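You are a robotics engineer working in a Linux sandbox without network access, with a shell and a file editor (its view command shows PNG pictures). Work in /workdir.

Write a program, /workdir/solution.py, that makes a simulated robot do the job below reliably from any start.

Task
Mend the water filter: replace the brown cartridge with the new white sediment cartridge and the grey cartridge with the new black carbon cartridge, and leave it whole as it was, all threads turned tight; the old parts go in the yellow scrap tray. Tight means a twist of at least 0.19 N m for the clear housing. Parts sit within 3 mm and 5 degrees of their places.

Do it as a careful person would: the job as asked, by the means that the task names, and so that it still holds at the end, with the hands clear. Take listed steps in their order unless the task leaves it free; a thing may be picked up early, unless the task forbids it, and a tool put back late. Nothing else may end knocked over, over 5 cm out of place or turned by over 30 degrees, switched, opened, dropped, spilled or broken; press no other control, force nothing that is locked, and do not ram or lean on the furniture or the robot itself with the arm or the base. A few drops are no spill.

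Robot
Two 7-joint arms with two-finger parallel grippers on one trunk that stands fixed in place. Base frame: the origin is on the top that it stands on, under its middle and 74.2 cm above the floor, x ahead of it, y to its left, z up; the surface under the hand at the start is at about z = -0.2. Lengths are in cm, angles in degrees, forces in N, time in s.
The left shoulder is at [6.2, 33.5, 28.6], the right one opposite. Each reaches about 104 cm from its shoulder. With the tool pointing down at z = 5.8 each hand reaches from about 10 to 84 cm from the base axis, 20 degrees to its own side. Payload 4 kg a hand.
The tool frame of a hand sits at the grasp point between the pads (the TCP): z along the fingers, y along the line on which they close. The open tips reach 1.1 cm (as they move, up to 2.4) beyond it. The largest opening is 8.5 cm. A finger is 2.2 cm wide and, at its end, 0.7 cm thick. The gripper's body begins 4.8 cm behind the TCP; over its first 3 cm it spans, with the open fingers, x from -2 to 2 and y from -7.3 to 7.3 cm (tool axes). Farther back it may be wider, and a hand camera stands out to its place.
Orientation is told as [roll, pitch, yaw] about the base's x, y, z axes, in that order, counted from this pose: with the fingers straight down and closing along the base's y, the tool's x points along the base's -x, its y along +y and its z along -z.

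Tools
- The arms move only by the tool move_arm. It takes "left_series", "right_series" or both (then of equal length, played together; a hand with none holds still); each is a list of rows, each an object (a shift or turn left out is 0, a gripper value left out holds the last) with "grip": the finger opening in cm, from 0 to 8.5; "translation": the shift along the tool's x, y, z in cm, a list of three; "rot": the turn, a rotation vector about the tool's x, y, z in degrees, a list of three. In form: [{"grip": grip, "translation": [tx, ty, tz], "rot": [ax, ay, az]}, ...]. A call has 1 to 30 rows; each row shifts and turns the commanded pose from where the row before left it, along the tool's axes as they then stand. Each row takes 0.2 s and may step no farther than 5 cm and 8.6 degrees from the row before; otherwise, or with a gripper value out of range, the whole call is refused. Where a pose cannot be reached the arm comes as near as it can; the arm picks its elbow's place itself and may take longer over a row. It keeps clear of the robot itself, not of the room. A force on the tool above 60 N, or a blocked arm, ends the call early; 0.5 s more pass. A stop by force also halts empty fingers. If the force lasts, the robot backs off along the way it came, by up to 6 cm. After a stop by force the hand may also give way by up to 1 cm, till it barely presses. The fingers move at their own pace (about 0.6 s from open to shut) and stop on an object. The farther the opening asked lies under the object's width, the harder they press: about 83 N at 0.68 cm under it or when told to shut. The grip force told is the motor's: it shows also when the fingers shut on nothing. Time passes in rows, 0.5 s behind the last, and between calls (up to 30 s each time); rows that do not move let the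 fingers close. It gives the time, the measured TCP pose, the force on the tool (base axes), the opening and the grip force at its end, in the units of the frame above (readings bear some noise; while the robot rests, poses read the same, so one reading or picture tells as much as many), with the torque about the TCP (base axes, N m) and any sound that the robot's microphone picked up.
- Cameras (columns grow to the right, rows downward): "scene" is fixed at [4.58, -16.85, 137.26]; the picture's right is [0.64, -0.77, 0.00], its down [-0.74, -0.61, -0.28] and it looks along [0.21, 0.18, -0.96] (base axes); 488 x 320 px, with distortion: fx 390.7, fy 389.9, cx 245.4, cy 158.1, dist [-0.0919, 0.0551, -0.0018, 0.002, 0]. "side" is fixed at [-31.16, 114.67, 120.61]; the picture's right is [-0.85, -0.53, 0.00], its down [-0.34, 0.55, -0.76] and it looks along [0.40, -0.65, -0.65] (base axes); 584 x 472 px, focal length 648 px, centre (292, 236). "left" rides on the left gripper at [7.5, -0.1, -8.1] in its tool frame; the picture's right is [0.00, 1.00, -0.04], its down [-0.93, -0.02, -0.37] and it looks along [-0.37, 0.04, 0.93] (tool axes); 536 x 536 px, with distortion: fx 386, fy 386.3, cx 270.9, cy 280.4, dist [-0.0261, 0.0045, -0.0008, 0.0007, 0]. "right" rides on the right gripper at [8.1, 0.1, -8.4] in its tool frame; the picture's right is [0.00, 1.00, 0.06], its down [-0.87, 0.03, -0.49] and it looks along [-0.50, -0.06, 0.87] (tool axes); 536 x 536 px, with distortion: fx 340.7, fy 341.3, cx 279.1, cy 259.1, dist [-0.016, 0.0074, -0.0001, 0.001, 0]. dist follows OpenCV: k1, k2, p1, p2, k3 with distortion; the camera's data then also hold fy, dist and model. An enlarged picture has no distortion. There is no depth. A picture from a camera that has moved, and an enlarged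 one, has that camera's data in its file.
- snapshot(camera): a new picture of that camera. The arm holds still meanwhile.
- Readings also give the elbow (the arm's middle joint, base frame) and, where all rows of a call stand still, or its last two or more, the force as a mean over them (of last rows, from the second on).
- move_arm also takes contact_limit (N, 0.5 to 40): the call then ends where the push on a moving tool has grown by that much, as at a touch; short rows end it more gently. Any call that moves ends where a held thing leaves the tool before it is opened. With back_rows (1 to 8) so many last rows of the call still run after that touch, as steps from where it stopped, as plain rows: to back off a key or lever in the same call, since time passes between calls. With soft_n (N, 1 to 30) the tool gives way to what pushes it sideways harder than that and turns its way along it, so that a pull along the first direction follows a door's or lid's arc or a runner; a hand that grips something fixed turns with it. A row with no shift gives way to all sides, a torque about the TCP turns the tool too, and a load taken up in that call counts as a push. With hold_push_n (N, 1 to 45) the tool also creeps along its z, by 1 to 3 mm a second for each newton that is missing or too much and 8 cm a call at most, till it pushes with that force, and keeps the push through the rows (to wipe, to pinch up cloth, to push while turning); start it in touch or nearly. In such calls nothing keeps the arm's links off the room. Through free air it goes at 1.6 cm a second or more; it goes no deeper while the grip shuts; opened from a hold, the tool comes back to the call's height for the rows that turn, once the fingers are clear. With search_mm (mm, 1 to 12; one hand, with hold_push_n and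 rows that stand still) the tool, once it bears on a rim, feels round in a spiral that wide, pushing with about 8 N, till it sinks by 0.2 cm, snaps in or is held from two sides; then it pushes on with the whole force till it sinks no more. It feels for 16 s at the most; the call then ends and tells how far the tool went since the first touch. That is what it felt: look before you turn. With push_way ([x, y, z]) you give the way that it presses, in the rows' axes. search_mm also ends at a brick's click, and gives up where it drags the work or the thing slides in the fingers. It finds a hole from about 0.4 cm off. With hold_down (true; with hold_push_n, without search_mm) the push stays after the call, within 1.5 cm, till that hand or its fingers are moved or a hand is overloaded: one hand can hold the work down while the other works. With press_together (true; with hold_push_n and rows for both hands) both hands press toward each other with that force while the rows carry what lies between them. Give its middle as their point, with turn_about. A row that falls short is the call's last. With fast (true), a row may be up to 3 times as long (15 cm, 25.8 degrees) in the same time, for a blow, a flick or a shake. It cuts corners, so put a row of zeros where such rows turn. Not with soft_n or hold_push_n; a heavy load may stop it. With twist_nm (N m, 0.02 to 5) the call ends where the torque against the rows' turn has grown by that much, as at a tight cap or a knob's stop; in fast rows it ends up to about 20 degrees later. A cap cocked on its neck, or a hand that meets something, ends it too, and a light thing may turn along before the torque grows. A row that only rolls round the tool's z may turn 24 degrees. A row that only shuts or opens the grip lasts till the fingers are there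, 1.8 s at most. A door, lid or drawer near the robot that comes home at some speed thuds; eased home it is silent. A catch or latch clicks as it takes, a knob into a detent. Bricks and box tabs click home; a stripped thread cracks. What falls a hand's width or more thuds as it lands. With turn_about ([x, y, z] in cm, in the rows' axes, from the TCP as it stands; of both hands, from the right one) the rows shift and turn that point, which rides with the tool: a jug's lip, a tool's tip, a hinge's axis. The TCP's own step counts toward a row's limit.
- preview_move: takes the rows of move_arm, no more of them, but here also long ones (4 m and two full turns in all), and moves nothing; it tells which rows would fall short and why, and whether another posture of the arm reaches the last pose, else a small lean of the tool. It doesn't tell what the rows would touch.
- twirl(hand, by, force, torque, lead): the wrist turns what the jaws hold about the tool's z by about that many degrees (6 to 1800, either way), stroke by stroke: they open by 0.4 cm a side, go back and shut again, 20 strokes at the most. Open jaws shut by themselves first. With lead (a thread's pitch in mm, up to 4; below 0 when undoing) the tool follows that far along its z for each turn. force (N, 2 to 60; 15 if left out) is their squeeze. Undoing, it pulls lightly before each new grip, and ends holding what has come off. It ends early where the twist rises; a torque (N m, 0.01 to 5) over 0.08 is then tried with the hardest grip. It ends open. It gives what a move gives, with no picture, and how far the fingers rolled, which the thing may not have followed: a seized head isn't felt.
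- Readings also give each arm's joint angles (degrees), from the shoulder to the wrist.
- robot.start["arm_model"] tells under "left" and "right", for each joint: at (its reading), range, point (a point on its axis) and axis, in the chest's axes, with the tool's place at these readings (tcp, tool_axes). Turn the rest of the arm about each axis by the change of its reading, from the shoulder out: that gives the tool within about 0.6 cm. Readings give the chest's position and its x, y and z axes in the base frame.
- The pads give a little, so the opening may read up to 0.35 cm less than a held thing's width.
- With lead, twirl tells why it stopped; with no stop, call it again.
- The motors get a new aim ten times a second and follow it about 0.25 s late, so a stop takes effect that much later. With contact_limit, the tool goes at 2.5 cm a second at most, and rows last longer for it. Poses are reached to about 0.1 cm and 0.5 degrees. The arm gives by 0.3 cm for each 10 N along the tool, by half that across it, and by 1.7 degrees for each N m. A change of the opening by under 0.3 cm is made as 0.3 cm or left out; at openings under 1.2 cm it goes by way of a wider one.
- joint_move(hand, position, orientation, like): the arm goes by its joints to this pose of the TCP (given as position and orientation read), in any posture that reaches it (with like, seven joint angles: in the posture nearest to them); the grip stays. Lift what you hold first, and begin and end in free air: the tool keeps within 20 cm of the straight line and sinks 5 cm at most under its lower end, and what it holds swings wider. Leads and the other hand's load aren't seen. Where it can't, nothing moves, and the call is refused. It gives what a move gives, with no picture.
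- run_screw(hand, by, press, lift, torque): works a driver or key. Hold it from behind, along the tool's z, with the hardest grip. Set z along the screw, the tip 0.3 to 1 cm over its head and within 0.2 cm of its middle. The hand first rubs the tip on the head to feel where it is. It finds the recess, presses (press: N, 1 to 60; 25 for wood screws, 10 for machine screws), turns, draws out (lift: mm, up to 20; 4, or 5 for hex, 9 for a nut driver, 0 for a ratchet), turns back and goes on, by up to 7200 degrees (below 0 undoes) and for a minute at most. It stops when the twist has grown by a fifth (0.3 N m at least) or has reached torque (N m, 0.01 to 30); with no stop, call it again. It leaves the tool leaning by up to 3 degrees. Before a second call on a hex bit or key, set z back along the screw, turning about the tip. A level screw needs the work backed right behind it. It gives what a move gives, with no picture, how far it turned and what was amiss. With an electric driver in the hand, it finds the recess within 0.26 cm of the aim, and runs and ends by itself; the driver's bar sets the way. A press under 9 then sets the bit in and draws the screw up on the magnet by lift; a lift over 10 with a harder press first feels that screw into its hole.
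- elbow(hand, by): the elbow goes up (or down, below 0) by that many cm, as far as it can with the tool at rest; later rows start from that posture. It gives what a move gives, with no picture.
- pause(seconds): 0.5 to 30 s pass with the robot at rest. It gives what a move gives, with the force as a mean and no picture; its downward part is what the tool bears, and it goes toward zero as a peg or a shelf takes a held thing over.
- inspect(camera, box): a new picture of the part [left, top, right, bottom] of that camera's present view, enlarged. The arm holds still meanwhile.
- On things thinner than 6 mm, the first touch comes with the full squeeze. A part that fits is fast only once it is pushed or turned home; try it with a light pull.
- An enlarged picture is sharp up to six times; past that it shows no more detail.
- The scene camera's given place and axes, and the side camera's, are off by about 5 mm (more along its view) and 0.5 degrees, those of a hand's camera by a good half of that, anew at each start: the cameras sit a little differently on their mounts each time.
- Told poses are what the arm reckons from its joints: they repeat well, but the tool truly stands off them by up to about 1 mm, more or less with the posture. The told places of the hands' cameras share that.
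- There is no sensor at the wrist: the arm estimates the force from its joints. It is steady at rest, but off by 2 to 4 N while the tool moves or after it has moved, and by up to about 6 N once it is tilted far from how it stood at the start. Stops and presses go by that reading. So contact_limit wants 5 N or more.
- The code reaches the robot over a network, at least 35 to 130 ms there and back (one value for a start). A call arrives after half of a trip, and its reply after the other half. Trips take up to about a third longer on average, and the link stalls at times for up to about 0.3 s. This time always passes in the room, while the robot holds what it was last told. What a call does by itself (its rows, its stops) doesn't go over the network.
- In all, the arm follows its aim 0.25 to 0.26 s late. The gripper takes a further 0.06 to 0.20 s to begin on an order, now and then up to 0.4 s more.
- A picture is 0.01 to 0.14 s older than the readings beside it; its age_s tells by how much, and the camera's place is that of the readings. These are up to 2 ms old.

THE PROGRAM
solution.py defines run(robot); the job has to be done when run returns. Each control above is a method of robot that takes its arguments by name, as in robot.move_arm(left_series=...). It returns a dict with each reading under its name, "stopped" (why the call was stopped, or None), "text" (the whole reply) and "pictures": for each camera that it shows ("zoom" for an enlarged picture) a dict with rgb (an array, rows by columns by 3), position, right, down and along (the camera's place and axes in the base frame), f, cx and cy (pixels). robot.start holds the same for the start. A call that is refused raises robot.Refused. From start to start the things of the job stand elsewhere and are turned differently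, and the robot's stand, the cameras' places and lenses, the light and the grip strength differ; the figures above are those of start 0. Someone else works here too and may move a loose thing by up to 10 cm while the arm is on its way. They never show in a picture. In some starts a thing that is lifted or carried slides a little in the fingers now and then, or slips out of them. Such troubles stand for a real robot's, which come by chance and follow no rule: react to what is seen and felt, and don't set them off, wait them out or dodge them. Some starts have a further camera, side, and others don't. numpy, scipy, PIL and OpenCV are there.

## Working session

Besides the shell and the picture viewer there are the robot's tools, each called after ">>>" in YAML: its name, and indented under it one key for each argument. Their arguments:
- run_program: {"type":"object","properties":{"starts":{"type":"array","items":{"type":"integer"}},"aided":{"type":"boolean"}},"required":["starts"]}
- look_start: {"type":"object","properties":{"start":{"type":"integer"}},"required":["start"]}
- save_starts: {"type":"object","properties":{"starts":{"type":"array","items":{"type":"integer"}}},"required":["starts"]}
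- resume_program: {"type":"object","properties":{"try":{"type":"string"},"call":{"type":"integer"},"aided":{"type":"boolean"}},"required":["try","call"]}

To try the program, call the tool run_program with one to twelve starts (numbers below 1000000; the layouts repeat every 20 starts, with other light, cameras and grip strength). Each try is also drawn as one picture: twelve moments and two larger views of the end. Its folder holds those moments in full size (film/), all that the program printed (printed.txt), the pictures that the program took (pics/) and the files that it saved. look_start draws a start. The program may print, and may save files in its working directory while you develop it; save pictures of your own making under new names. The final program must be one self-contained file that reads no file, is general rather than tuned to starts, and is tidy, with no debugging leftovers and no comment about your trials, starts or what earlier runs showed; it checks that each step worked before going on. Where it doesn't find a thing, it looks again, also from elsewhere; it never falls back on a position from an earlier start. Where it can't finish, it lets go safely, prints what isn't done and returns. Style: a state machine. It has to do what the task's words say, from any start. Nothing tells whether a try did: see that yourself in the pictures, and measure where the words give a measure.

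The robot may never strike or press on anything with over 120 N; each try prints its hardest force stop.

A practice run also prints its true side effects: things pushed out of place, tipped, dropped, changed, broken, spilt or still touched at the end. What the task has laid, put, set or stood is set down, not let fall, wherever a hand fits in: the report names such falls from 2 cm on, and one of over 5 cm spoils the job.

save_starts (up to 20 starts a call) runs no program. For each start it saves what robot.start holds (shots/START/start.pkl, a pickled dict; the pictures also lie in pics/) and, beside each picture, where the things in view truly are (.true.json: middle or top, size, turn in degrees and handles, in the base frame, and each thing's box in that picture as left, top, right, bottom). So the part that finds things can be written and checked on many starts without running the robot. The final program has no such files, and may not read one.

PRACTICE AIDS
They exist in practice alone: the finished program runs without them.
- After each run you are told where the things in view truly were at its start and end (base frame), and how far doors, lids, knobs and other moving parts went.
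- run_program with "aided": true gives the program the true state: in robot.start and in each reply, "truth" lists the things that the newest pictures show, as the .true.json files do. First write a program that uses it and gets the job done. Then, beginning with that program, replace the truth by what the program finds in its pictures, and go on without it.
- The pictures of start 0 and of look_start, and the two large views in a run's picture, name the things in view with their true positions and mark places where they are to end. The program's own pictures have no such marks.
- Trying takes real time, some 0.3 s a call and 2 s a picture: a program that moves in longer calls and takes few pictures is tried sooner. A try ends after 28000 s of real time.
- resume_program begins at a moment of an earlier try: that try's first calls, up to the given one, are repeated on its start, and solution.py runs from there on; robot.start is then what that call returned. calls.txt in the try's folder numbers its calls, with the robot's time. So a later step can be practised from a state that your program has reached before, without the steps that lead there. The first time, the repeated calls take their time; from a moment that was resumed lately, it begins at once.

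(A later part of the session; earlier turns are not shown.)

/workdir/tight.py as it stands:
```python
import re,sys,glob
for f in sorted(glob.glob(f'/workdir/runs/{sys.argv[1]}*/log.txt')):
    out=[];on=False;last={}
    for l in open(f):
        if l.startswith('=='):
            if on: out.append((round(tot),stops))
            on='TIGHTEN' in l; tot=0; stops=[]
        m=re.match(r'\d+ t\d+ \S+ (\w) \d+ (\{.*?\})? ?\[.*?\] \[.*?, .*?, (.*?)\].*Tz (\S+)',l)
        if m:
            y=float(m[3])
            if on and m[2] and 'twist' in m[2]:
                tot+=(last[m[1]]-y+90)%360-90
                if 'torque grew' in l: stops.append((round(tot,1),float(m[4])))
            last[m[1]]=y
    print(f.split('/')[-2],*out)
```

>>> run_program:
  starts: [225,222,226,229,230,210,205,232,220,223,227,228]
  aided: true

```text
start 225: the program ran to its end; ended at 1455 s after 618 calls; force stops 0; side effects: none; picture: runs/023_start225/film.png
truly, at the start (base frame, cm): white sediment cartridge middle [30.1, 18.8, 5.3], turned -41.0 degrees; black carbon cartridge middle [29.9, 31.0, 5.3], turned 83.0 degrees; blue end cap middle [33.5, 3.5, 15.2], turned -92.0 degrees; clear housing middle [33.5, 3.5, 11.1], turned 80.0 degrees; blue end cap middle [33.1, -7.7, 15.2], turned -92.0 degrees; clear housing middle [33.1, -7.7, 10.9], turned -92.0 degrees; brown cartridge middle [33.5, 3.5, 9.3], turned -92.0 degrees; grey cartridge middle [33.1, -7.7, 9.3], turned -92.0 degrees; scrap top [25.4, -28.9, 0.8], turned 93.0 degrees; water filter leaflet middle [52.8, -2.7, 12.7], turned -92.0 degrees; water filter base middle [33.3, -3.2, 8.0], turned -92.0 degrees; grey board middle [27.8, -2.0, 0.0], turned -92.0 degrees; yellow scrap tray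 middle [25.4, -28.9, 1.6], turned 93.0 degrees
truly, at the end (base frame, cm): white sediment cartridge middle [33.5, 3.5, 9.3], turned -47.0 degrees; black carbon cartridge middle [33.2, -7.9, 9.3], turned 23.0 degrees; blue end cap middle [33.5, 3.4, 15.2], turned -166.0 degrees; clear housing middle [33.5, 3.4, 10.9], turned -149.0 degrees; blue end cap middle [33.2, -7.7, 15.2], turned -11.0 degrees; clear housing middle [33.2, -7.7, 10.9], turned 88.0 degrees; brown cartridge middle [21.3, -26.6, 5.7], turned -88.0 degrees; grey cartridge middle [28.7, -26.2, 5.7], turned 171.0 degrees; scrap top [25.4, -29.0, 0.8], turned 93.0 degrees; yellow scrap tray middle [25.4, -29.0, 1.6], turned 93.0 degrees
FIT: the clear housing slipped out of the fingers
The filter has its new cartridges and is closed tight; the old ones are in the tray.
real 2628 calls 618

start 222: the program ran to its end; ended at 1431 s after 594 calls; force stops 0; side effects: none; picture: runs/023_start222/film.png
truly, at the start (base frame, cm): white sediment cartridge middle [49.9, 30.6, 4.7], turned -167.0 degrees; black carbon cartridge middle [38.3, 20.8, 5.7], turned 11.0 degrees; blue end cap middle [39.9, -0.8, 15.4], turned -87.0 degrees; clear housing middle [39.9, -0.8, 11.2], turned -87.0 degrees; blue end cap middle [40.5, -11.7, 15.4], turned -87.0 degrees; clear housing middle [40.5, -11.7, 11.2], turned -45.0 degrees; brown cartridge middle [39.9, -0.8, 9.6], turned -87.0 degrees; grey cartridge middle [40.5, -11.7, 9.6], turned -87.0 degrees; scrap top [33.8, -33.2, 1.3], turned 97.0 degrees; water filter base middle [40.3, -7.4, 8.4], turned -87.0 degrees; yellow scrap tray middle [33.8, -33.2, 2.3], turned 97.0 degrees; water filter leaflet middle [59.9, -6.9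, 13.2], turned -86.0 degrees; grey board middle [33.5, -8.0, 0.4], turned -86.0 degrees
truly, at the end (base frame, cm): white sediment cartridge middle [40.2, -0.8, 9.6], turned 147.0 degrees; black carbon cartridge middle [40.8, -11.8, 9.6], turned -10.0 degrees; blue end cap middle [40.1, -0.8, 15.4], turned -113.0 degrees; clear housing middle [40.1, -0.8, 11.2], turned -177.0 degrees; blue end cap middle [40.7, -11.8, 15.4], turned -24.0 degrees; clear housing middle [40.7, -11.8, 11.2], turned -158.0 degrees; brown cartridge middle [38.0, -36.1, 6.1], turned -150.0 degrees; grey cartridge middle [29.5, -30.3, 6.1], turned -49.0 degrees; scrap top [33.8, -33.2, 1.3], turned 97.0 degrees; yellow scrap tray middle [33.8, -33.2, 2.3], turned 97.0 degrees
The filter has its new cartridges and is closed tight; the old ones are in the tray.
real 2503 calls 594

start 226: the program ran to its end; ended at 1451 s after 605 calls; force stops 2, the hardest at 60 N; side effects: none; picture: runs/023_start226/film.png
truly, at the start (base frame, cm): white sediment cartridge middle [34.2, 21.2, 5.5], turned 145.0 degrees; black carbon cartridge middle [56.4, 37.0, 1.7], turned 130.0 degrees; blue end cap middle [38.6, 6.9, 14.8], turned -90.0 degrees; clear housing middle [38.6, 6.9, 10.8], turned -90.0 degrees; blue end cap middle [38.6, -3.7, 14.8], turned -90.0 degrees; clear housing middle [38.6, -3.7, 10.8], turned -90.0 degrees; brown cartridge middle [38.6, 6.9, 9.3], turned -90.0 degrees; grey cartridge middle [38.6, -3.7, 9.3], turned -90.0 degrees; scrap top [31.2, -20.7, 1.3], turned 67.0 degrees; yellow scrap tray middle [31.2, -20.7, 2.1], turned 67.0 degrees; water filter leaflet middle [60.8, 3.4, 13.2], turned -97.0 degrees; water filter base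 middle [38.6, 0.5, 8.0], turned -90.0 degrees; grey board middle [34.5, 2.1, 0.4], turned -96.0 degrees
truly, at the end (base frame, cm): white sediment cartridge middle [38.8, 6.9, 9.3], turned 125.0 degrees; black carbon cartridge middle [38.7, -3.8, 9.3], turned 81.0 degrees; blue end cap middle [38.7, 6.8, 14.8], turned -171.0 degrees; clear housing middle [38.7, 6.8, 10.8], turned 170.0 degrees; blue end cap middle [38.7, -3.7, 14.8], turned -119.0 degrees; clear housing middle [38.7, -3.7, 10.8], turned 161.0 degrees; brown cartridge middle [27.2, -22.2, 5.8], turned -92.0 degrees; grey cartridge middle [35.1, -19.2, 5.8], turned -67.0 degrees; scrap top [31.2, -20.8, 1.3], turned 67.0 degrees
The filter has its new cartridges and is closed tight; the old ones are in the tray.
real 2585 calls 605

start 229: the program ran to its end; ended at 1533 s after 633 calls; force stops 0; side effects: none; picture: runs/023_start229/film.png
truly, at the start (base frame, cm): white sediment cartridge middle [36.8, 39.5, 1.6], turned 0.0 degrees; black carbon cartridge middle [45.1, 26.5, 5.4], turned -129.0 degrees; blue end cap middle [37.6, 7.3, 15.0], turned -85.0 degrees; clear housing middle [37.6, 7.3, 10.9], turned -36.0 degrees; blue end cap middle [38.5, -3.4, 15.0], turned -85.0 degrees; clear housing middle [38.5, -3.4, 10.9], turned -2.0 degrees; brown cartridge middle [37.6, 7.3, 9.3], turned -85.0 degrees; grey cartridge middle [38.5, -3.4, 9.3], turned -85.0 degrees; scrap top [32.0, -24.6, 1.2], turned 90.0 degrees; water filter leaflet middle [57.5, -3.4, 13.1], turned -91.0 degrees; yellow scrap tray middle [32.0, -24.6, 2.1], turned 90.0 degrees; water filter base middle [38.2, 0.9, 8.1], turned -85.0 degrees; grey board middle [32.2, 0.5, 0.3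], turned -90.0 degrees
truly, at the end (base frame, cm): white sediment cartridge middle [37.9, 7.5, 9.3], turned 93.0 degrees; black carbon cartridge middle [38.7, -3.4, 9.3], turned -162.0 degrees; blue end cap middle [37.9, 7.4, 15.0], turned -166.0 degrees; clear housing middle [37.9, 7.4, 10.9], turned -74.0 degrees; blue end cap middle [38.7, -3.4, 15.0], turned 3.0 degrees; clear housing middle [38.7, -3.4, 10.9], turned -3.0 degrees; brown cartridge middle [29.3, -22.4, 5.8], turned -104.0 degrees; grey cartridge middle [34.6, -27.0, 5.8], turned -78.0 degrees; scrap top [32.0, -24.6, 1.2], turned 90.0 degrees
The filter has its new cartridges and is closed tight; the old ones are in the tray.
real 2797 calls 633

start 230: the program ran to its end; ended at 1495 s after 618 calls; force stops 0; side effects: none; picture: runs/023_start230/film.png
truly, at the start (base frame, cm): white sediment cartridge middle [19.8, -2.6, 4.8], turned -138.0 degrees; black carbon cartridge middle [23.1, 11.6, 4.8], turned 44.0 degrees; blue end cap middle [42.9, 4.1, 14.1], turned 3.0 degrees; clear housing middle [42.9, 4.1, 10.0], turned 3.0 degrees; blue end cap middle [53.3, 4.8, 14.1], turned 3.0 degrees; clear housing middle [53.3, 4.8, 10.0], turned 3.0 degrees; brown cartridge middle [42.9, 4.1, 8.6], turned 3.0 degrees; grey cartridge middle [53.3, 4.8, 8.6], turned 3.0 degrees; scrap top [75.5, -3.7, 0.7], turned -22.0 degrees; water filter leaflet middle [51.5, 24.5, 12.5], turned -8.0 degrees; water filter base middle [49.2, 4.5, 7.3], turned 3.0 degrees; grey board middle [49.9, -1.9, -0.2], turned -7.0 degrees
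truly, at the end (base frame, cm): white sediment cartridge middle [43.1, 4.5, 8.6], turned -165.0 degrees; black carbon cartridge middle [53.5, 5.0, 8.6], turned 63.0 degrees; blue end cap middle [43.1, 4.4, 14.1], turned 65.0 degrees; clear housing middle [43.1, 4.4, 10.0], turned -120.0 degrees; blue end cap middle [53.5, 5.0, 14.1], turned -88.0 degrees; clear housing middle [53.5, 5.0, 10.0], turned -83.0 degrees; brown cartridge middle [74.0, 0.6, 5.2], turned 39.0 degrees; grey cartridge middle [77.4, -7.7, 5.2], turned 37.0 degrees; scrap top [75.6, -3.6, 0.7], turned -23.0 degrees; water filter leaflet middle [51.5, 24.5, 12.5], turned -8.0 degrees; water filter base middle [49.4, 4.8, 7.3], turned 3.0 degrees
FIT: the clear housing slipped out of the fingers
The filter has its new cartridges and is closed tight; the old ones are in the tray.
real 2883 calls 618

start 210: the program ran to its end; ended at 1528 s after 639 calls; force stops 0; side effects: none; picture: runs/023_start210/film.png
truly, at the start (base frame, cm): white sediment cartridge middle [19.8, -2.6, 4.8], turned -138.0 degrees; black carbon cartridge middle [23.1, 11.6, 4.8], turned 44.0 degrees; blue end cap middle [42.9, 4.1, 14.1], turned 3.0 degrees; clear housing middle [42.9, 4.1, 10.0], turned 3.0 degrees; blue end cap middle [53.3, 4.8, 14.1], turned 3.0 degrees; clear housing middle [53.3, 4.8, 10.0], turned 3.0 degrees; brown cartridge middle [42.9, 4.1, 8.6], turned 3.0 degrees; grey cartridge middle [53.3, 4.8, 8.6], turned 3.0 degrees; scrap top [75.5, -3.7, 0.7], turned -22.0 degrees; water filter leaflet middle [51.5, 24.5, 12.5], turned -8.0 degrees; water filter base middle [49.2, 4.5, 7.3], turned 3.0 degrees; grey board middle [49.9, -1.9, -0.2], turned -7.0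 degrees
truly, at the end (base frame, cm): white sediment cartridge middle [42.9, 4.4, 8.6], turned -167.0 degrees; black carbon cartridge middle [53.4, 5.0, 8.6], turned 23.0 degrees; blue end cap middle [42.9, 4.3, 14.1], turned -137.0 degrees; clear housing middle [42.9, 4.3, 10.0], turned 75.0 degrees; blue end cap middle [53.4, 4.9, 14.1], turned -9.0 degrees; clear housing middle [53.4, 4.9, 10.0], turned -121.0 degrees; brown cartridge middle [71.3, -5.3, 5.2], turned 19.0 degrees; grey cartridge middle [77.2, -7.8, 5.2], turned -23.0 degrees; scrap top [75.5, -3.6, 0.7], turned -22.0 degrees; water filter leaflet middle [51.5, 24.5, 12.5], turned -8.0 degrees; water filter base middle [49.2, 4.7, 7.3], turned 3.0 degrees
FIT: the black carbon cartridge slipped out of the fingers
STAND: the robot refused a call (it found no way there; nothing moved)
RECOVER: the robot refused a call (it found no way there; nothing moved)
RECOVER: the robot refused a call (it found no way there; nothing moved)
RECOVER: the robot refused a call (it found no way there; nothing moved)
RECOVER: the arm was stopped on its way
The filter has its new cartridges and is closed tight; the old ones are in the tray.
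real 2782 calls 635

start 205: the program ran to its end; ended at 1461 s after 595 calls; force stops 0; side effects: none; picture: runs/023_start205/film.png
truly, at the start (base frame, cm): white sediment cartridge middle [30.1, 18.8, 5.3], turned -41.0 degrees; black carbon cartridge middle [29.9, 31.0, 5.3], turned 83.0 degrees; blue end cap middle [33.5, 3.5, 15.2], turned -92.0 degrees; clear housing middle [33.5, 3.5, 11.1], turned 80.0 degrees; blue end cap middle [33.1, -7.7, 15.2], turned -92.0 degrees; clear housing middle [33.1, -7.7, 10.9], turned -92.0 degrees; brown cartridge middle [33.5, 3.5, 9.3], turned -92.0 degrees; grey cartridge middle [33.1, -7.7, 9.3], turned -92.0 degrees; scrap top [25.4, -28.9, 0.8], turned 93.0 degrees; water filter leaflet middle [52.8, -2.7, 12.7], turned -92.0 degrees; water filter base middle [33.3, -3.2, 8.0], turned -92.0 degrees; yellow scrap tray middle [25.4, -28.9, 1.6], turned 93.0 degrees; grey board middle [27.8, -2.0, 0.0], turned -92.0 degrees
truly, at the end (base frame, cm): white sediment cartridge middle [33.6, 3.3, 9.3], turned -50.0 degrees; black carbon cartridge middle [33.4, -7.9, 9.3], turned 23.0 degrees; blue end cap middle [33.6, 3.2, 15.2], turned -167.0 degrees; clear housing middle [33.6, 3.2, 10.9], turned -122.0 degrees; blue end cap middle [33.3, -7.9, 15.2], turned 1.0 degrees; clear housing middle [33.3, -7.9, 10.9], turned 46.0 degrees; brown cartridge middle [21.6, -26.7, 5.7], turned -88.0 degrees; grey cartridge middle [29.4, -31.7, 5.7], turned 160.0 degrees; scrap top [25.4, -29.1, 0.8], turned 93.0 degrees; yellow scrap tray middle [25.4, -29.1, 1.6], turned 93.0 degrees
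CHECK: the robot refused a call (it found no way there; nothing moved)
The filter has its new cartridges and is closed tight; the old ones are in the tray.
real 2614 calls 594

start 232: the program ran to its end; ended at 1520 s after 606 calls; force stops 0; side effects: none; picture: runs/023_start232/film.png
truly, at the start (base frame, cm): white sediment cartridge middle [42.4, 23.1, 5.4], turned 78.0 degrees; black carbon cartridge middle [39.5, 31.3, 5.4], turned 60.0 degrees; blue end cap middle [41.9, 1.3, 14.8], turned -90.0 degrees; clear housing middle [41.9, 1.3, 10.7], turned -90.0 degrees; blue end cap middle [41.9, -9.3, 14.8], turned -90.0 degrees; clear housing middle [41.9, -9.3, 10.9], turned 57.0 degrees; brown cartridge middle [41.9, 1.3, 9.2], turned -90.0 degrees; grey cartridge middle [41.9, -9.3, 9.2], turned -90.0 degrees; scrap top [36.8, -27.8, 1.2], turned -167.0 degrees; yellow scrap tray middle [36.8, -27.8, 2.0], turned -167.0 degrees; water filter base middle [41.9, -5.1, 8.0], turned -90.0 degrees; water filter leaflet middle [61.8, -2.5, 13.1], turned -95.0 degrees; grey board middle [36.2, -1.9, 0.3], turned -92.0 degrees
truly, at the end (base frame, cm): white sediment cartridge middle [42.3, 1.2, 9.2], turned -28.0 degrees; black carbon cartridge middle [42.3, -9.5, 9.2], turned 18.0 degrees; blue end cap middle [42.2, 1.2, 14.8], turned 10.0 degrees; clear housing middle [42.2, 1.2, 10.7], turned 29.0 degrees; blue end cap middle [42.3, -9.3, 14.8], turned 157.0 degrees; clear housing middle [42.3, -9.3, 10.7], turned 37.0 degrees; brown cartridge middle [33.5, -25.8, 5.8], turned -129.0 degrees; grey cartridge middle [40.2, -30.0, 5.8], turned -66.0 degrees; scrap top [37.0, -27.8, 1.2], turned -167.0 degrees
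The filter has its new cartridges and is closed tight; the old ones are in the tray.
real 2857 calls 606

start 220: the program ran to its end; ended at 1428 s after 598 calls; force stops 0; side effects: none; picture: runs/023_start220/film.png
truly, at the start (base frame, cm): white sediment cartridge middle [32.7, 34.4, 5.2], turned -34.0 degrees; black carbon cartridge middle [51.3, 29.2, 4.2], turned -144.0 degrees; blue end cap middle [36.8, 7.7, 14.2], turned -87.0 degrees; clear housing middle [36.8, 7.7, 10.5], turned 164.0 degrees; blue end cap middle [37.3, -2.5, 14.2], turned -87.0 degrees; clear housing middle [37.3, -2.5, 10.4], turned -18.0 degrees; brown cartridge middle [36.8, 7.7, 8.9], turned -87.0 degrees; grey cartridge middle [37.3, -2.5, 8.9], turned -87.0 degrees; scrap top [30.2, -20.8, 1.2], turned 71.0 degrees; yellow scrap tray middle [30.2, -20.8, 2.0], turned 71.0 degrees; water filter leaflet middle [55.3, 0.5, 13.1], turned -94.0 degrees; water filter base middle [37.1, 1.5, 7.7], turned -87.0 degrees; grey board middle [30.7, 3.5, 0.3], turned -94.0 degrees
truly, at the end (base frame, cm): white sediment cartridge middle [37.0, 7.7, 8.9], turned -79.0 degrees; black carbon cartridge middle [37.6, -2.4, 8.9], turned 99.0 degrees; blue end cap middle [36.9, 7.8, 14.2], turned -158.0 degrees; clear housing middle [36.9, 7.8, 10.3], turned -113.0 degrees; blue end cap middle [37.5, -2.4, 14.2], turned -165.0 degrees; clear housing middle [37.5, -2.4, 10.3], turned 48.0 degrees; brown cartridge middle [34.4, -18.8, 5.6], turned -141.0 degrees; grey cartridge middle [26.0, -22.3, 5.6], turned -143.0 degrees; scrap top [30.3, -20.7, 1.2], turned 71.0 degrees
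The filter has its new cartridges and is closed tight; the old ones are in the tray.
real 2568 calls 598

start 223: the program ran to its end; ended at 1489 s after 620 calls; force stops 0; side effects: none; picture: runs/023_start223/film.png
truly, at the start (base frame, cm): white sediment cartridge middle [29.6, 15.2, 4.9], turned -73.0 degrees; black carbon cartridge middle [42.1, 26.1, 4.9], turned 143.0 degrees; blue end cap middle [36.6, -0.1, 14.0], turned -87.0 degrees; clear housing middle [36.6, -0.1, 10.3], turned 164.0 degrees; blue end cap middle [37.1, -10.3, 14.0], turned -87.0 degrees; clear housing middle [37.1, -10.3, 10.2], turned 135.0 degrees; brown cartridge middle [36.6, -0.1, 8.6], turned -87.0 degrees; grey cartridge middle [37.1, -10.3, 8.6], turned -87.0 degrees; scrap top [30.6, -32.4, 0.9], turned 94.0 degrees; water filter base middle [36.9, -6.3, 7.4], turned -87.0 degrees; water filter leaflet middle [57.1, 0.5, 12.8], turned -91.0 degrees; yellow scrap tray middle [30.6, -32.4, 1.8], turned 94.0 degrees; grey board middle [30.9, -4.1, 0.0], turned -89.0 degrees
truly, at the end (base frame, cm): white sediment cartridge middle [36.4, -0.3, 8.6], turned -85.0 degrees; black carbon cartridge middle [36.5, -10.3, 8.6], turned 82.0 degrees; blue end cap middle [36.4, -0.2, 14.0], turned -117.0 degrees; clear housing middle [36.4, -0.2, 10.1], turned 81.0 degrees; blue end cap middle [36.4, -10.4, 14.0], turned -20.0 degrees; clear housing middle [36.4, -10.4, 10.1], turned 139.0 degrees; brown cartridge middle [34.2, -34.8, 5.3], turned -136.0 degrees; grey cartridge middle [26.6, -30.1, 5.3], turned 142.0 degrees; scrap top [30.6, -32.4, 0.9], turned 94.0 degrees; yellow scrap tray middle [30.6, -32.4, 1.8], turned 94.0 degrees
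The filter has its new cartridges and is closed tight; the old ones are in the tray.
real 2774 calls 620

start 227: the program ran to its end; ended at 1513 s after 626 calls; force stops 0; side effects: none; picture: runs/023_start227/film.png
truly, at the start (base frame, cm): white sediment cartridge middle [36.8, 25.1, 4.8], turned -82.0 degrees; black carbon cartridge middle [58.1, 20.1, 1.1], turned 81.0 degrees; blue end cap middle [37.4, -0.8, 14.1], turned -80.0 degrees; clear housing middle [37.4, -0.8, 10.1], turned -10.0 degrees; blue end cap middle [39.2, -11.1, 14.1], turned -80.0 degrees; clear housing middle [39.2, -11.1, 10.2], turned 52.0 degrees; brown cartridge middle [37.4, -0.8, 8.6], turned -80.0 degrees; grey cartridge middle [39.2, -11.1, 8.6], turned -80.0 degrees; scrap top [32.2, -29.3, 0.7], turned 77.0 degrees; yellow scrap tray middle [32.2, -29.3, 1.5], turned 77.0 degrees; water filter base middle [38.5, -7.0, 7.4], turned -80.0 degrees; water filter leaflet middle [60.7, -7.4, 12.6], turned -99.0 degrees; grey board middle [35.0, -3.7, -0.2], turned -97.0 degrees
truly, at the end (base frame, cm): white sediment cartridge middle [37.7, -0.9, 8.6], turned -116.0 degrees; black carbon cartridge middle [39.5, -11.1, 8.6], turned 174.0 degrees; blue end cap middle [37.6, -0.8, 14.1], turned -105.0 degrees; clear housing middle [37.6, -0.8, 10.1], turned 64.0 degrees; blue end cap middle [39.4, -11.0, 14.1], turned -74.0 degrees; clear housing middle [39.4, -11.0, 10.1], turned 105.0 degrees; brown cartridge middle [29.5, -25.2, 5.2], turned -122.0 degrees; grey cartridge middle [34.8, -33.6, 5.2], turned -85.0 degrees; scrap top [32.4, -28.9, 0.7], turned 78.0 degrees
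The filter has its new cartridges and is closed tight; the old ones are in the tray.
real 2668 calls 626

start 228: the program ran to its end; ended at 1320 s after 549 calls; force stops 0; side effects: none; picture: runs/023_start228/film.png
truly, at the start (base frame, cm): white sediment cartridge middle [34.1, 33.6, 4.3], turned -154.0 degrees; black carbon cartridge middle [49.2, 27.3, 4.3], turned -104.0 degrees; blue end cap middle [36.9, 2.6, 15.0], turned -71.0 degrees; clear housing middle [36.9, 2.6, 10.8], turned -38.0 degrees; blue end cap middle [40.4, -7.8, 15.0], turned -71.0 degrees; clear housing middle [40.4, -7.8, 10.8], turned -71.0 degrees; brown cartridge middle [36.9, 2.6, 9.2], turned -71.0 degrees; grey cartridge middle [40.4, -7.8, 9.2], turned -71.0 degrees; scrap top [38.1, -29.5, 0.8], turned 86.0 degrees; yellow scrap tray middle [38.1, -29.5, 1.6], turned 86.0 degrees; water filter leaflet middle [60.8, -3.6, 12.8], turned -83.0 degrees; water filter base middle [39.0, -3.7, 7.9], turned -71.0 degrees; grey board middle [34.3, -4.7, 0.0], turned -84.0 degrees
truly, at the end (base frame, cm): white sediment cartridge middle [37.0, 2.5, 9.2], turned 161.0 degrees; black carbon cartridge middle [40.6, -8.0, 9.2], turned -140.0 degrees; blue end cap middle [37.0, 2.6, 15.0], turned -30.0 degrees; clear housing middle [37.0, 2.6, 10.8], turned -132.0 degrees; blue end cap middle [40.5, -7.9, 15.0], turned -89.0 degrees; clear housing middle [40.5, -7.9, 10.8], turned -160.0 degrees; brown cartridge middle [41.8, -26.8, 5.6], turned -104.0 degrees; grey cartridge middle [34.4, -32.0, 5.6], turned -60.0 degrees; scrap top [38.2, -29.5, 0.8], turned 86.0 degrees
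The filter has its new cartridges and is closed tight; the old ones are in the tray.
real 2311 calls 549
```

```bash
cd /workdir && grep -c leant runs/023_*/log.txt; grep -h -E "REFUSED" runs/023_*/log.txt | cut -c1-420; echo; grep -n -E "SETBACK|^==" runs/023_start210/log.txt | cut -c1-140 | sed -n 8,32p; python3 tight.py 023 | tail -30
```

```text
runs/023_start205/log.txt:0
runs/023_start210/log.txt:1
runs/023_start220/log.txt:0
runs/023_start222/log.txt:0
runs/023_start223/log.txt:0
runs/023_start225/log.txt:0
runs/023_start226/log.txt:0
runs/023_start227/log.txt:0
runs/023_start228/log.txt:0
runs/023_start229/log.txt:1
runs/023_start230/log.txt:0
runs/023_start232/log.txt:0
REFUSED joint_move {'hand': 'right', 'position': [19.02374131230865, -31.491017755028224, 24.743732003919995], 'orientation': [1.5902773407317584e-14, -19.99999999999998, 20.000000000000025], 'like': [-34.20796683747292, -39.73565360585436, -0.0, 142.83951192894293, -17.68899060932299, 65.92925488432256, -120.08705439670024]} the robot refused a call (it found no way there; nothing moved)
REFUSED joint_move {'hand': 'left', 'position': [19.805983648071475, 5.205684222506431, 26.086198038430254], 'orientation': [0.0, 44.84305000484888, -104.99999999999999], 'like': [80.52283094628852, 32.35944468153921, 0.0, 88.39932839352052, 17.30920528895836, 100.88790650011609, -158.74171769300125]} the robot refused a call (it found no way there; nothing moved)
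REFUSED joint_move {'hand': 'left', 'position': [19.818971661134352, 5.253629135012936, 26.080488670564836], 'orientation': [-2.5444437451708134e-14, 44.843050004848905, -104.99999999999999], 'like': [80.4988633551654, 32.31060105741208, 0.0, 88.50099125073899, 17.32222752750517, 100.83135262616122, -158.73770966005168]} the robot refused a call (it found no way there; nothing moved)
REFUSED joint_move {'hand': 'left', 'position': [19.805983648071475, 5.205684222506434, 26.086198038430286], 'orientation': [0.0, 44.843050004848905, -104.99999999999999], 'like': [80.52283094628852, 32.35944468153923, 0.0, 88.39932839352048, 17.30920528895837, 100.88790650011616, -158.74171769300125]} the robot refused a call (it found no way there; nothing moved)
REFUSED joint_move {'hand': 'left', 'position': [19.492796977437983, 5.335448930586129, 26.086198038430265], 'orientation': [0.0, 44.84305000484893, -120.00000000000001], 'like': [86.8276321332656, 28.996817111086788, 0.0, 94.47335474248538, 22.819863366248622, 95.81565977342416, -152.69112753274675]} the robot refused a call (it found no way there; nothing moved)

328:== SCRAP ('grey cartridge', 1) fitter left real 1246 cpu 62
358:== FIT ('black carbon cartridge', 1) fitter left real 1305 cpu 63
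373:SETBACK the black carbon cartridge slipped out of the fingers
374:== RECOVER ('black carbon cartridge', 1) fitter left real 1328 cpu 64
375:== FIND ('black carbon cartridge', 1) fitter left real 1328 cpu 64
386:== STAND ('black carbon cartridge', 1) fitter left real 1349 cpu 68
400:SETBACK the robot refused a call (it found no way there; nothing moved)
402:== RECOVER ('black carbon cartridge', 1) fitter left real 1377 cpu 69
405:SETBACK the robot refused a call (it found no way there; nothing moved)
407:== RECOVER ('black carbon cartridge', 1) fitter left real 1378 cpu 70
410:SETBACK the robot refused a call (it found no way there; nothing moved)
412:== RECOVER ('black carbon cartridge', 1) fitter left real 1380 cpu 70
416:SETBACK the robot refused a call (it found no way there; nothing moved)
418:== RECOVER ('black carbon cartridge', 1) fitter left real 1384 cpu 70
423:SETBACK the arm was stopped on its way
424:== RECOVER ('black carbon cartridge', 1) fitter left real 1395 cpu 70
436:== FIT ('black carbon cartridge', 1) fitter left real 1423 cpu 71
468:== FIT ('blue end cap', -1) fitter left real 1492 cpu 72
503:== PRESS ('blue end cap', -1) fitter left real 1560 cpu 73
523:== FIT ('blue end cap', 1) fitter left real 1588 cpu 73
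555:== PRESS ('blue end cap', 1) fitter left real 1642 cpu 74
575:== FIT ('clear housing', -1) fitter left real 1672 cpu 75
617:== TIGHTEN ('clear housing', -1) fitter left real 1812 cpu 77
658:== FIT ('clear housing', 1) fitter left real 2185 cpu 78
686:== TIGHTEN ('clear housing', 1) fitter left real 2371 cpu 79
023_start205 (708, [(707.6, -0.11), (708.1, -0.01)]) (708, [(707.4, -0.15), (708.0, 0.02)])
023_start210 (805, [(805.0, 0.07), (805.1, 0.07)]) (822, [(821.5, 0.08), (821.5, 0.12)])
023_start220 (927, [(927.3, -0.04), (927.3, -0.08)]) (798, [(798.1, -0.01), (798.1, -0.02)])
023_start222 (616, [(616.4, -0.08), (616.4, -0.09)]) (618, [(618.3, -0.01), (618.3, -0.06)])
023_start223 (857, [(855.5, -0.06), (856.2, 0.26), (856.6, 0.25)]) (854, [(854.0, -0.07), (854.0, -0.14)])
023_start225 (707, [(706.6, -0.03), (706.9, 0.03)]) (711, [(711.1, 0.0), (711.1, 0.04)])
023_start226 (610, [(608.7, 0.21), (609.5, 0.37)]) (620, [(620.4, 0.17), (620.4, 0.18)])
023_start227 (807, [(806.7, 0.22), (807.0, 0.26)]) (806, [(806.4, 0.15), (806.4, 0.11)])
023_start228 (599, [(597.6, -0.09), (599.3, -0.08)]) (597, [(596.2, -0.01), (597.1, 0.06)])
023_start229 (863, [(863.1, 0.24), (863.1, 0.23)]) (858, [(858.2, 0.24), (858.2, 0.16), (858.2, 0.13)])
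023_start230 (846, [(844.6, -0.11), (845.5, -0.07)]) (868, [(866.4, -0.23), (868.4, -0.19)])
023_start232 (877, [(877.4, 0.29), (877.4, 0.34)]) (880, [(879.5, 0.27), (879.5, 0.19)])
```

```bash
cd /workdir && grep -n -B4 -A3 -E "60 N|force stop|above" runs/023_start226/log.txt | cut -c1-260 | head -40
```

```text
286-259 snapshot right
287-  SEE load blue end cap 0.37 moved [-0.   -0.   -0.35] 0.0 ERR (array([0.01, 0.05, 0.05]), 0)
288-260 t633 move_ r 30 {'contact_l': 6.0} [25.61, -3.36, 7.93] [0.2, 0.3, -134.9] F [0.3, -0.3, 1.9] Tz 0.22 w 3.04 g 51 j3 -2 j7 -14  
289-261 t636 move_ r 7 {'contact_l': 6.0} [25.61, -3.36, 4.5] [0.2, 0.2, -134.9] F [1.0, -0.6, 1.2] Tz 0.08 w 3.04 g 52 j3 -2 j7 -14  
290:262 t639 move_ r 22 {'contact_l': 6.0} [25.74, -3.28, 3.3] [-0.1, 0.3, -134.9] F [0.3, 0.5, -0.9] Tz 0.07 w 3.04 g 52 j3 -2 j7 -14 stopped in row 13 (right hand): the force on the tool passed its limit at 60 N (the readings are from after the stop); the co
291:263 t640 move_ r 6 {'contact_l': 6.0} [25.82, -3.22, 3.25] [-0.2, 0.4, -134.9] F [0.7, 1.2, 2.3] Tz 0.08 w 3.04 g 51 j3 -2 j7 -14 stopped in row 4 (right hand): the force on the tool passed its limit at 60 N (the readings are from after the stop); the comm
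292:264 t641 move_ r 1  [25.83, -3.15, 3.31] [-0.2, 0.4, -134.9] F [0.3, 0.7, 0.1] Tz 0.13 w 4.55 g 0 j3 -2 j7 -14  ['stops so far: 2, the hardest at 60 N']
293:265 t644 move_ r 10  [25.71, -3.2, 22.76] [-0.3, 0.5, -134.9] F [-0.2, -0.7, -1.7] Tz 0.01 w 4.55 g 0 j3 -4 j7 -12  ['stops so far: 2, the hardest at 60 N']
294:266 t647 joint r 0  [36.78, -32.73, 30.4] [0.2, 0.4, 174.9] F [1.3, 0.0, 0.4] Tz -0.02 w 4.55 g 0 j3 4 j7 -6  ['stops so far: 2, the hardest at 60 N']
295:267 t650 joint r 0  [19.76, -52.68, 37.07] [-0.3, 0.0, 125.1] F [2.2, 1.0, 1.6] Tz -0.02 w 4.55 g 0 j3 1 j7 0  ['stops so far: 2, the hardest at 60 N']
296:268 t652 move_ l 8  [41.29, 1.52, 22.85] [44.7, 0.0, 120.2] F [-0.3, 3.2, -2.5] Tz 0.48 w 0.0 g 50 j3 -6 j7 43  ['stops so far: 2, the hardest at 60 N']
297-== SCRAP ('brown cartridge', -1) fitter left real 1160 cpu 53
298:269 t654 move_ l 1  [41.24, 1.52, 22.81] [44.8, 0.0, 120.1] F [-0.2, 1.4, -2.5] Tz 0.32 w 5.51 g 0 j3 -6 j7 43  ['stops so far: 2, the hardest at 60 N']
299:270 t657 joint l 0  [38.68, 6.73, 22.74] [-0.1, -0.1, 43.9] F [1.2, 1.9, 0.1] Tz 0.21 w 5.51 g 0 j3 1 j7 98  ['stops so far: 2, the hardest at 60 N']
300-271 snapshot left
301:272 t663 joint l 0  [38.74, 6.77, 22.73] [0.2, 0.0, 144.0] F [0.1, 2.3, -0.6] Tz 0.25 w 5.51 g 0 j3 2 j7 -2  ['stops so far: 2, the hardest at 60 N']
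302:273 t666 move_ l 9 {'contact_l': 6.0} [38.75, 6.76, 18.23] [-0.2, 0.2, 144.0] F [1.1, 1.4, 0.4] Tz 0.23 w 5.51 g 0 j3 1 j7 -2  ['stops so far: 2, the hardest at 60 N']
303-274 snapshot left
304-  SEE filter 0.84 moved [-0.08  0.04] ERR [ 0.09 -0.06 -0.12 -0.06]
305:275 t667 move_ l 1  [38.68, 6.79, 17.49] [-0.1, -0.5, 144.0] F [0.1, 2.1, 0.1] Tz 0.27 w 5.51 g 0 j3 1 j7 -2  ['stops so far: 2, the hardest at 60 N']
306:276 t670 move_ l 13 {'contact_l': 6.0} [38.7, 6.74, 11.27] [0.2, 0.3, 144.0] F [1.0, 0.7, -0.2] Tz 0.19 w 5.51 g 0 j3 1 j7 -2  ['stops so far: 2, the hardest at 60 N']
307:277 t671 move_ l 1  [38.69, 6.76, 11.27] [0.1, 0.3, 144.0] F [0.6, 0.7, 0.4] Tz 0.1 w 3.65 g 60 j3 1 j7 -2  ['stops so far: 2, the hardest at 60 N']
308:278 t673 move_ l 8 {'contact_l': 6.0} [38.63, 6.8, 13.37] [0.2, 0.3, 144.0] F [0.9, 1.8, -3.0] Tz 0.11 w 3.65 g 60 j3 1 j7 -2  ['stops so far: 2, the hardest at 60 N']
309:279 t675 move_ l 7  [38.65, 6.78, 26.86] [0.2, 0.3, 144.0] F [1.0, 0.6, -2.3] Tz 0.15 w 3.65 g 60 j3 0 j7 -2  ['stops so far: 2, the hardest at 60 N']
310-280 snapshot left
311-  SEE load brown cartridge 0.35 moved [ 0.    0.   -0.15] 0.0 ERR (array([ 0.03, -0.01, -0.17]), 0)
312:281 t680 joint l 0  [27.14, -22.21, 26.62] [0.1, 0.1, 35.1] F [1.7, 2.2, -1.9] Tz 0.23 w 3.6 g 58 j3 0 j7 76  ['stops so far: 2, the hardest at 60 N']
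313-282 snapshot left
314-  SEE load brown cartridge 0.29 moved [ 0.    0.   -0.05] 0.0 ERR (array([ 0.08, -0.05, -0.18]), 0)
315:283 t686 joint l 0  [27.2, -22.16, 26.63] [-0.1, 0.2, 134.7] F [1.4, 1.3, -1.9] Tz 0.11 w 3.6 g 58 j3 2 j7 -23  ['stops so far: 2, the hardest at 60 N']
316-284 snapshot left
317-  SEE load brown cartridge 0.31 moved [ 0.   -0.   -0.05] 0.0 ERR (array([ 0.09, -0.03, -0.14]), 0)
318-  SEE tray 1.0 moved [ 0.07 -0.03 -0.31] ERR (array([-0.02,  0.05, -0.13]), array([0.1 , 0.06, 0.04]))
319:285 t688 joint l 0  [27.1, -22.19, 26.56] [0.0, 0.2, 150.0] F [2.2, 0.8, -1.5] Tz 0.15 w 3.6 g 58 j3 1 j7 -39  ['stops so far: 2, the hardest at 60 N']
320-286 snapshot left
321-  SEE load brown cartridge 0.31 moved [-0.   -0.    0.05] 0.0 ERR (array([ 0.02,  0.08, -0.12]), 0)
322:287 t695 move_ l 30 {'contact_l': 6.0} [27.16, -22.19, 11.83] [0.0, 0.2, 150.0] F [0.7, 1.4, 0.2] Tz 0.37 w 3.6 g 58 j3 0 j7 -39  ['stops so far: 2, the hardest at 60 N']
323:288 t697 move_ l 6 {'contact_l': 6.0} [27.17, -22.23, 8.92] [0.0, 0.2, 150.0] F [0.0, 0.8, -0.6] Tz 0.28 w 3.6 g 58 j3 0 j7 -39  ['stops so far: 2, the hardest at 60 N']
324:289 t700 move_ l 23 {'contact_l': 6.0} [27.2, -22.28, 7.82] [0.0, 0.2, 150.0] F [0.9, 1.7, 1.5] Tz 0.15 w 3.6 g 58 j3 0 j7 -39 stopped in row 11 (left hand): the force on the tool changed by as much as was asked; the commanded pose now lies on the row's li
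325:290 t702 move_ l 6 {'contact_l': 6.0} [27.2, -22.3, 7.82] [0.0, 0.2, 150.0] F [1.5, 2.0, 1.2] Tz 0.09 w 3.6 g 58 j3 0 j7 -39 stopped in row 6 (left hand): the force on the tool changed by as much as was asked; the commanded pose now lies on the row's line,
```

```bash
cd /workdir && grep -h leant runs/023_*/log.txt | cut -c1-600; echo; sed -n 386,435p runs/023_start210/log.txt | grep -v -E "snapshot|REFUSED" | cut -c1-230; echo; sed -n 290,291p runs/023_start226/log.txt | cut -c150-700
```

```text
353 t816 joint l 0  [34.37, 18.34, 33.97] [-0.3, 8.7, -177.9] F [0.0, 2.3, -1.3] Tz -0.1 w 3.59 g 46 j3 15 j7 -37 stopped (left hand): the arm was blocked (upper arm on something outside); the commanded pose is now the measured one ['the left upper arm leant on something, up to 44 N', 'hardest press of base, trunk or arm so far: 39 N', 'stops so far: 1']
502 t1155 move_ r 12 {'twist_nm': 0.5} [37.89, 7.38, 15.58] [-0.1, 1.0, 157.4] F [3.3, 1.3, 5.5] Tz 0.18 w 5.55 g 48 j3 13 j7 -68  ['the right forearm leant on something, up to 52 N', 'hardest press of base, trunk or arm so far: 49 N']

== STAND ('black carbon cartridge', 1) fitter left real 1349 cpu 68
336 t787 move_ l 1  [26.83, 5.26, 23.52] [0.0, -19.7, 120.0] F [-1.9, 1.7, -0.6] Tz -0.08 w 5.48 g 0 j3 -1 j7 4  
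337 t789 joint l 0  [25.0, 16.33, 22.03] [0.2, -38.6, 164.4] F [3.2, 1.2, -0.9] Tz 0.05 w 5.48 g 0 j3 0 j7 -11  
339 t792 joint l 0  [25.02, 16.31, 22.03] [-0.2, -38.7, 64.6] F [0.0, 1.7, -1.8] Tz -0.19 w 5.48 g 0 j3 -2 j7 29  
340 t798 move_ l 28 {'contact_l': 6.0} [24.94, 16.19, 8.29] [-0.2, -38.7, 64.6] F [0.0, -0.2, -0.7] Tz -0.08 w 5.48 g 0 j3 0 j7 16  
  SEE black carbon cartridge 0.33 moved [0.02 0.02 0.1 ] ERR (array([ 0.08, -0.02,  0.15]), 97)
342 t799 move_ l 1  [25.01, 16.27, 7.71] [0.4, -38.6, 64.2] F [-0.6, -0.4, 0.5] Tz -0.14 w 5.48 g 0 j3 0 j7 16  
343 t801 move_ l 10 {'contact_l': 6.0} [25.07, 16.38, 3.12] [-0.1, -38.7, 64.6] F [-0.1, 0.9, 1.5] Tz -0.17 w 5.48 g 0 j3 1 j7 11  
344 t803 move_ l 1  [25.07, 16.37, 3.12] [-0.1, -38.8, 64.6] F [0.1, 0.8, 1.4] Tz -0.18 w 3.59 g 46 j3 1 j7 11  
345 t805 move_ l 11  [25.02, 16.47, 23.35] [-0.2, -38.6, 64.6] F [-0.4, 1.2, -3.0] Tz -0.29 w 3.59 g 46 j3 -4 j7 30  
  SEE load black carbon cartridge 0.46 moved [0.03 0.   0.04] 0.0 ERR (array([-0.07, -0.05, -0.1 ]), 97)
SETBACK the robot refused a call (it found no way there; nothing moved)
== RECOVER ('black carbon cartridge', 1) fitter left real 1377 cpu 69
  SEE load black carbon cartridge 0.45 moved [-0.03 -0.   -0.04] 0.0 ERR (array([-0.1 , -0.05, -0.14]), 97)
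SETBACK the robot refused a call (it found no way there; nothing moved)
== RECOVER ('black carbon cartridge', 1) fitter left real 1378 cpu 70
  SEE load black carbon cartridge 0.46 moved [0.03 0.   0.04] 0.0 ERR (array([-0.14, -0.  , -0.05]), 97)
SETBACK the robot refused a call (it found no way there; nothing moved)
== RECOVER ('black carbon cartridge', 1) fitter left real 1380 cpu 70
  SEE load black carbon cartridge 0.46 moved [0. 0. 0.] 0.0 ERR (array([-0.14, -0.  , -0.05]), 97)
350 t808 joint l 0  [18.55, 15.07, 28.47] [-4.8, -22.1, 81.4] F [1.3, 1.5, -2.6] Tz -0.07 w 3.59 g 46 j3 -2 j7 22  
SETBACK the robot refused a call (it found no way there; nothing moved)
== RECOVER ('black carbon cartridge', 1) fitter left real 1384 cpu 70
  SEE load black carbon cartridge 0.42 moved [-0.04 -0.01 -0.09] 0.0 ERR (array([-0.08, -0.06, -0.16]), 113)
352 t812 joint l 0  [36.88, 24.72, 37.05] [-0.1, -0.2, 164.7] F [-1.1, 1.3, -3.2] Tz -0.06 w 3.59 g 46 j3 26 j7 1  
353 t816 joint l 0  [34.37, 18.34, 33.97] [-0.3, 8.7, -177.9] F [0.0, 2.3, -1.3] Tz -0.1 w 3.59 g 46 j3 15 j7 -37 stopped (left hand): the arm was blocked (upper arm on something outside); the commanded pose is now the measured on
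SETBACK the arm was stopped on its way
== RECOVER ('black carbon cartridge', 1) fitter left real 1395 cpu 70
  SEE load black carbon cartridge 0.29 moved [ 0.01 -0.   -0.05] 0.0 ERR (array([-0.11, -0.06, -0.2 ]), 144)
355 t823 joint l 0  [19.63, 5.44, 25.98] [-0.3, 44.6, -120.4] F [1.3, 1.7, -1.2] Tz 0.08 w 3.59 g 46 j3 2 j7 -151  ['hardest press of base, trunk or arm so far: 39 N', 'stops so far: 1']
  SEE load black carbon cartridge 0.27 moved [ 0.28 -0.   -0.28] 0.0 ERR (array([ 0.16, -0.01, -0.41]), 180)
357 t830 move_ l 30 {'contact_l': 6.0} [19.6, 5.42, 11.14] [0.0, 45.1, -120.1] F [-0.1, 2.1, 0.3] Tz -0.28 w 3.59 g 45 j3 2 j7 -160  ['hardest press of base, trunk or arm so far: 39 N', 'stops so far: 1']
358 t832 move_ l 7 {'contact_l': 6.0} [19.57, 5.43, 7.69] [0.1, 45.0, -120.1] F [1.5, 0.4, -1.0] Tz -0.08 w 3.59 g 46 j3 2 j7 -162  ['hardest press of base, trunk or arm so far: 39 N', 'stops so far: 1']
359 t834 move_ l 23 {'contact_l': 6.0} [19.58, 5.46, 6.79] [0.0, 45.0, -120.1] F [0.6, 0.5, 1.0] Tz -0.1 w 3.59 g 46 j3 5 j7 -161 stopped in row 9 (left hand): the force on the tool changed by as much as was asked; the commanded p
360 t836 move_ l 7 {'contact_l': 6.0} [19.58, 5.45, 6.79] [0.0, 45.0, -120.1] F [0.5, 0.5, 0.9] Tz -0.11 w 3.59 g 46 j3 5 j7 -161 stopped in row 5 (left hand): the force on the tool changed by as much as was asked; the commanded p
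361 t836 move_ l 1  [19.58, 5.45, 6.79] [0.0, 45.0, -120.1] F [0.7, 0.2, 0.5] Tz -0.09 w 5.0 g 0 j3 5 j7 -161  ['hardest press of base, trunk or arm so far: 39 N', 'stops so far: 1']
362 t839 move_ l 8  [19.51, 5.39, 22.13] [0.1, 44.8, -120.2] F [0.0, 0.7, -2.6] Tz -0.22 w 5.0 g 0 j3 6 j7 -152  ['hardest press of base, trunk or arm so far: 39 N', 'stops so far: 1']

(right hand): the force on the tool passed its limit at 60 N (the readings are from after the stop); the commanded pose is now the measured one ['stops so far: 1, the hardest at 60 N']
ight hand): the force on the tool passed its limit at 60 N (the readings are from after the stop); the commanded pose is now the measured one ['stops so far: 2, the hardest at 60 N']
```

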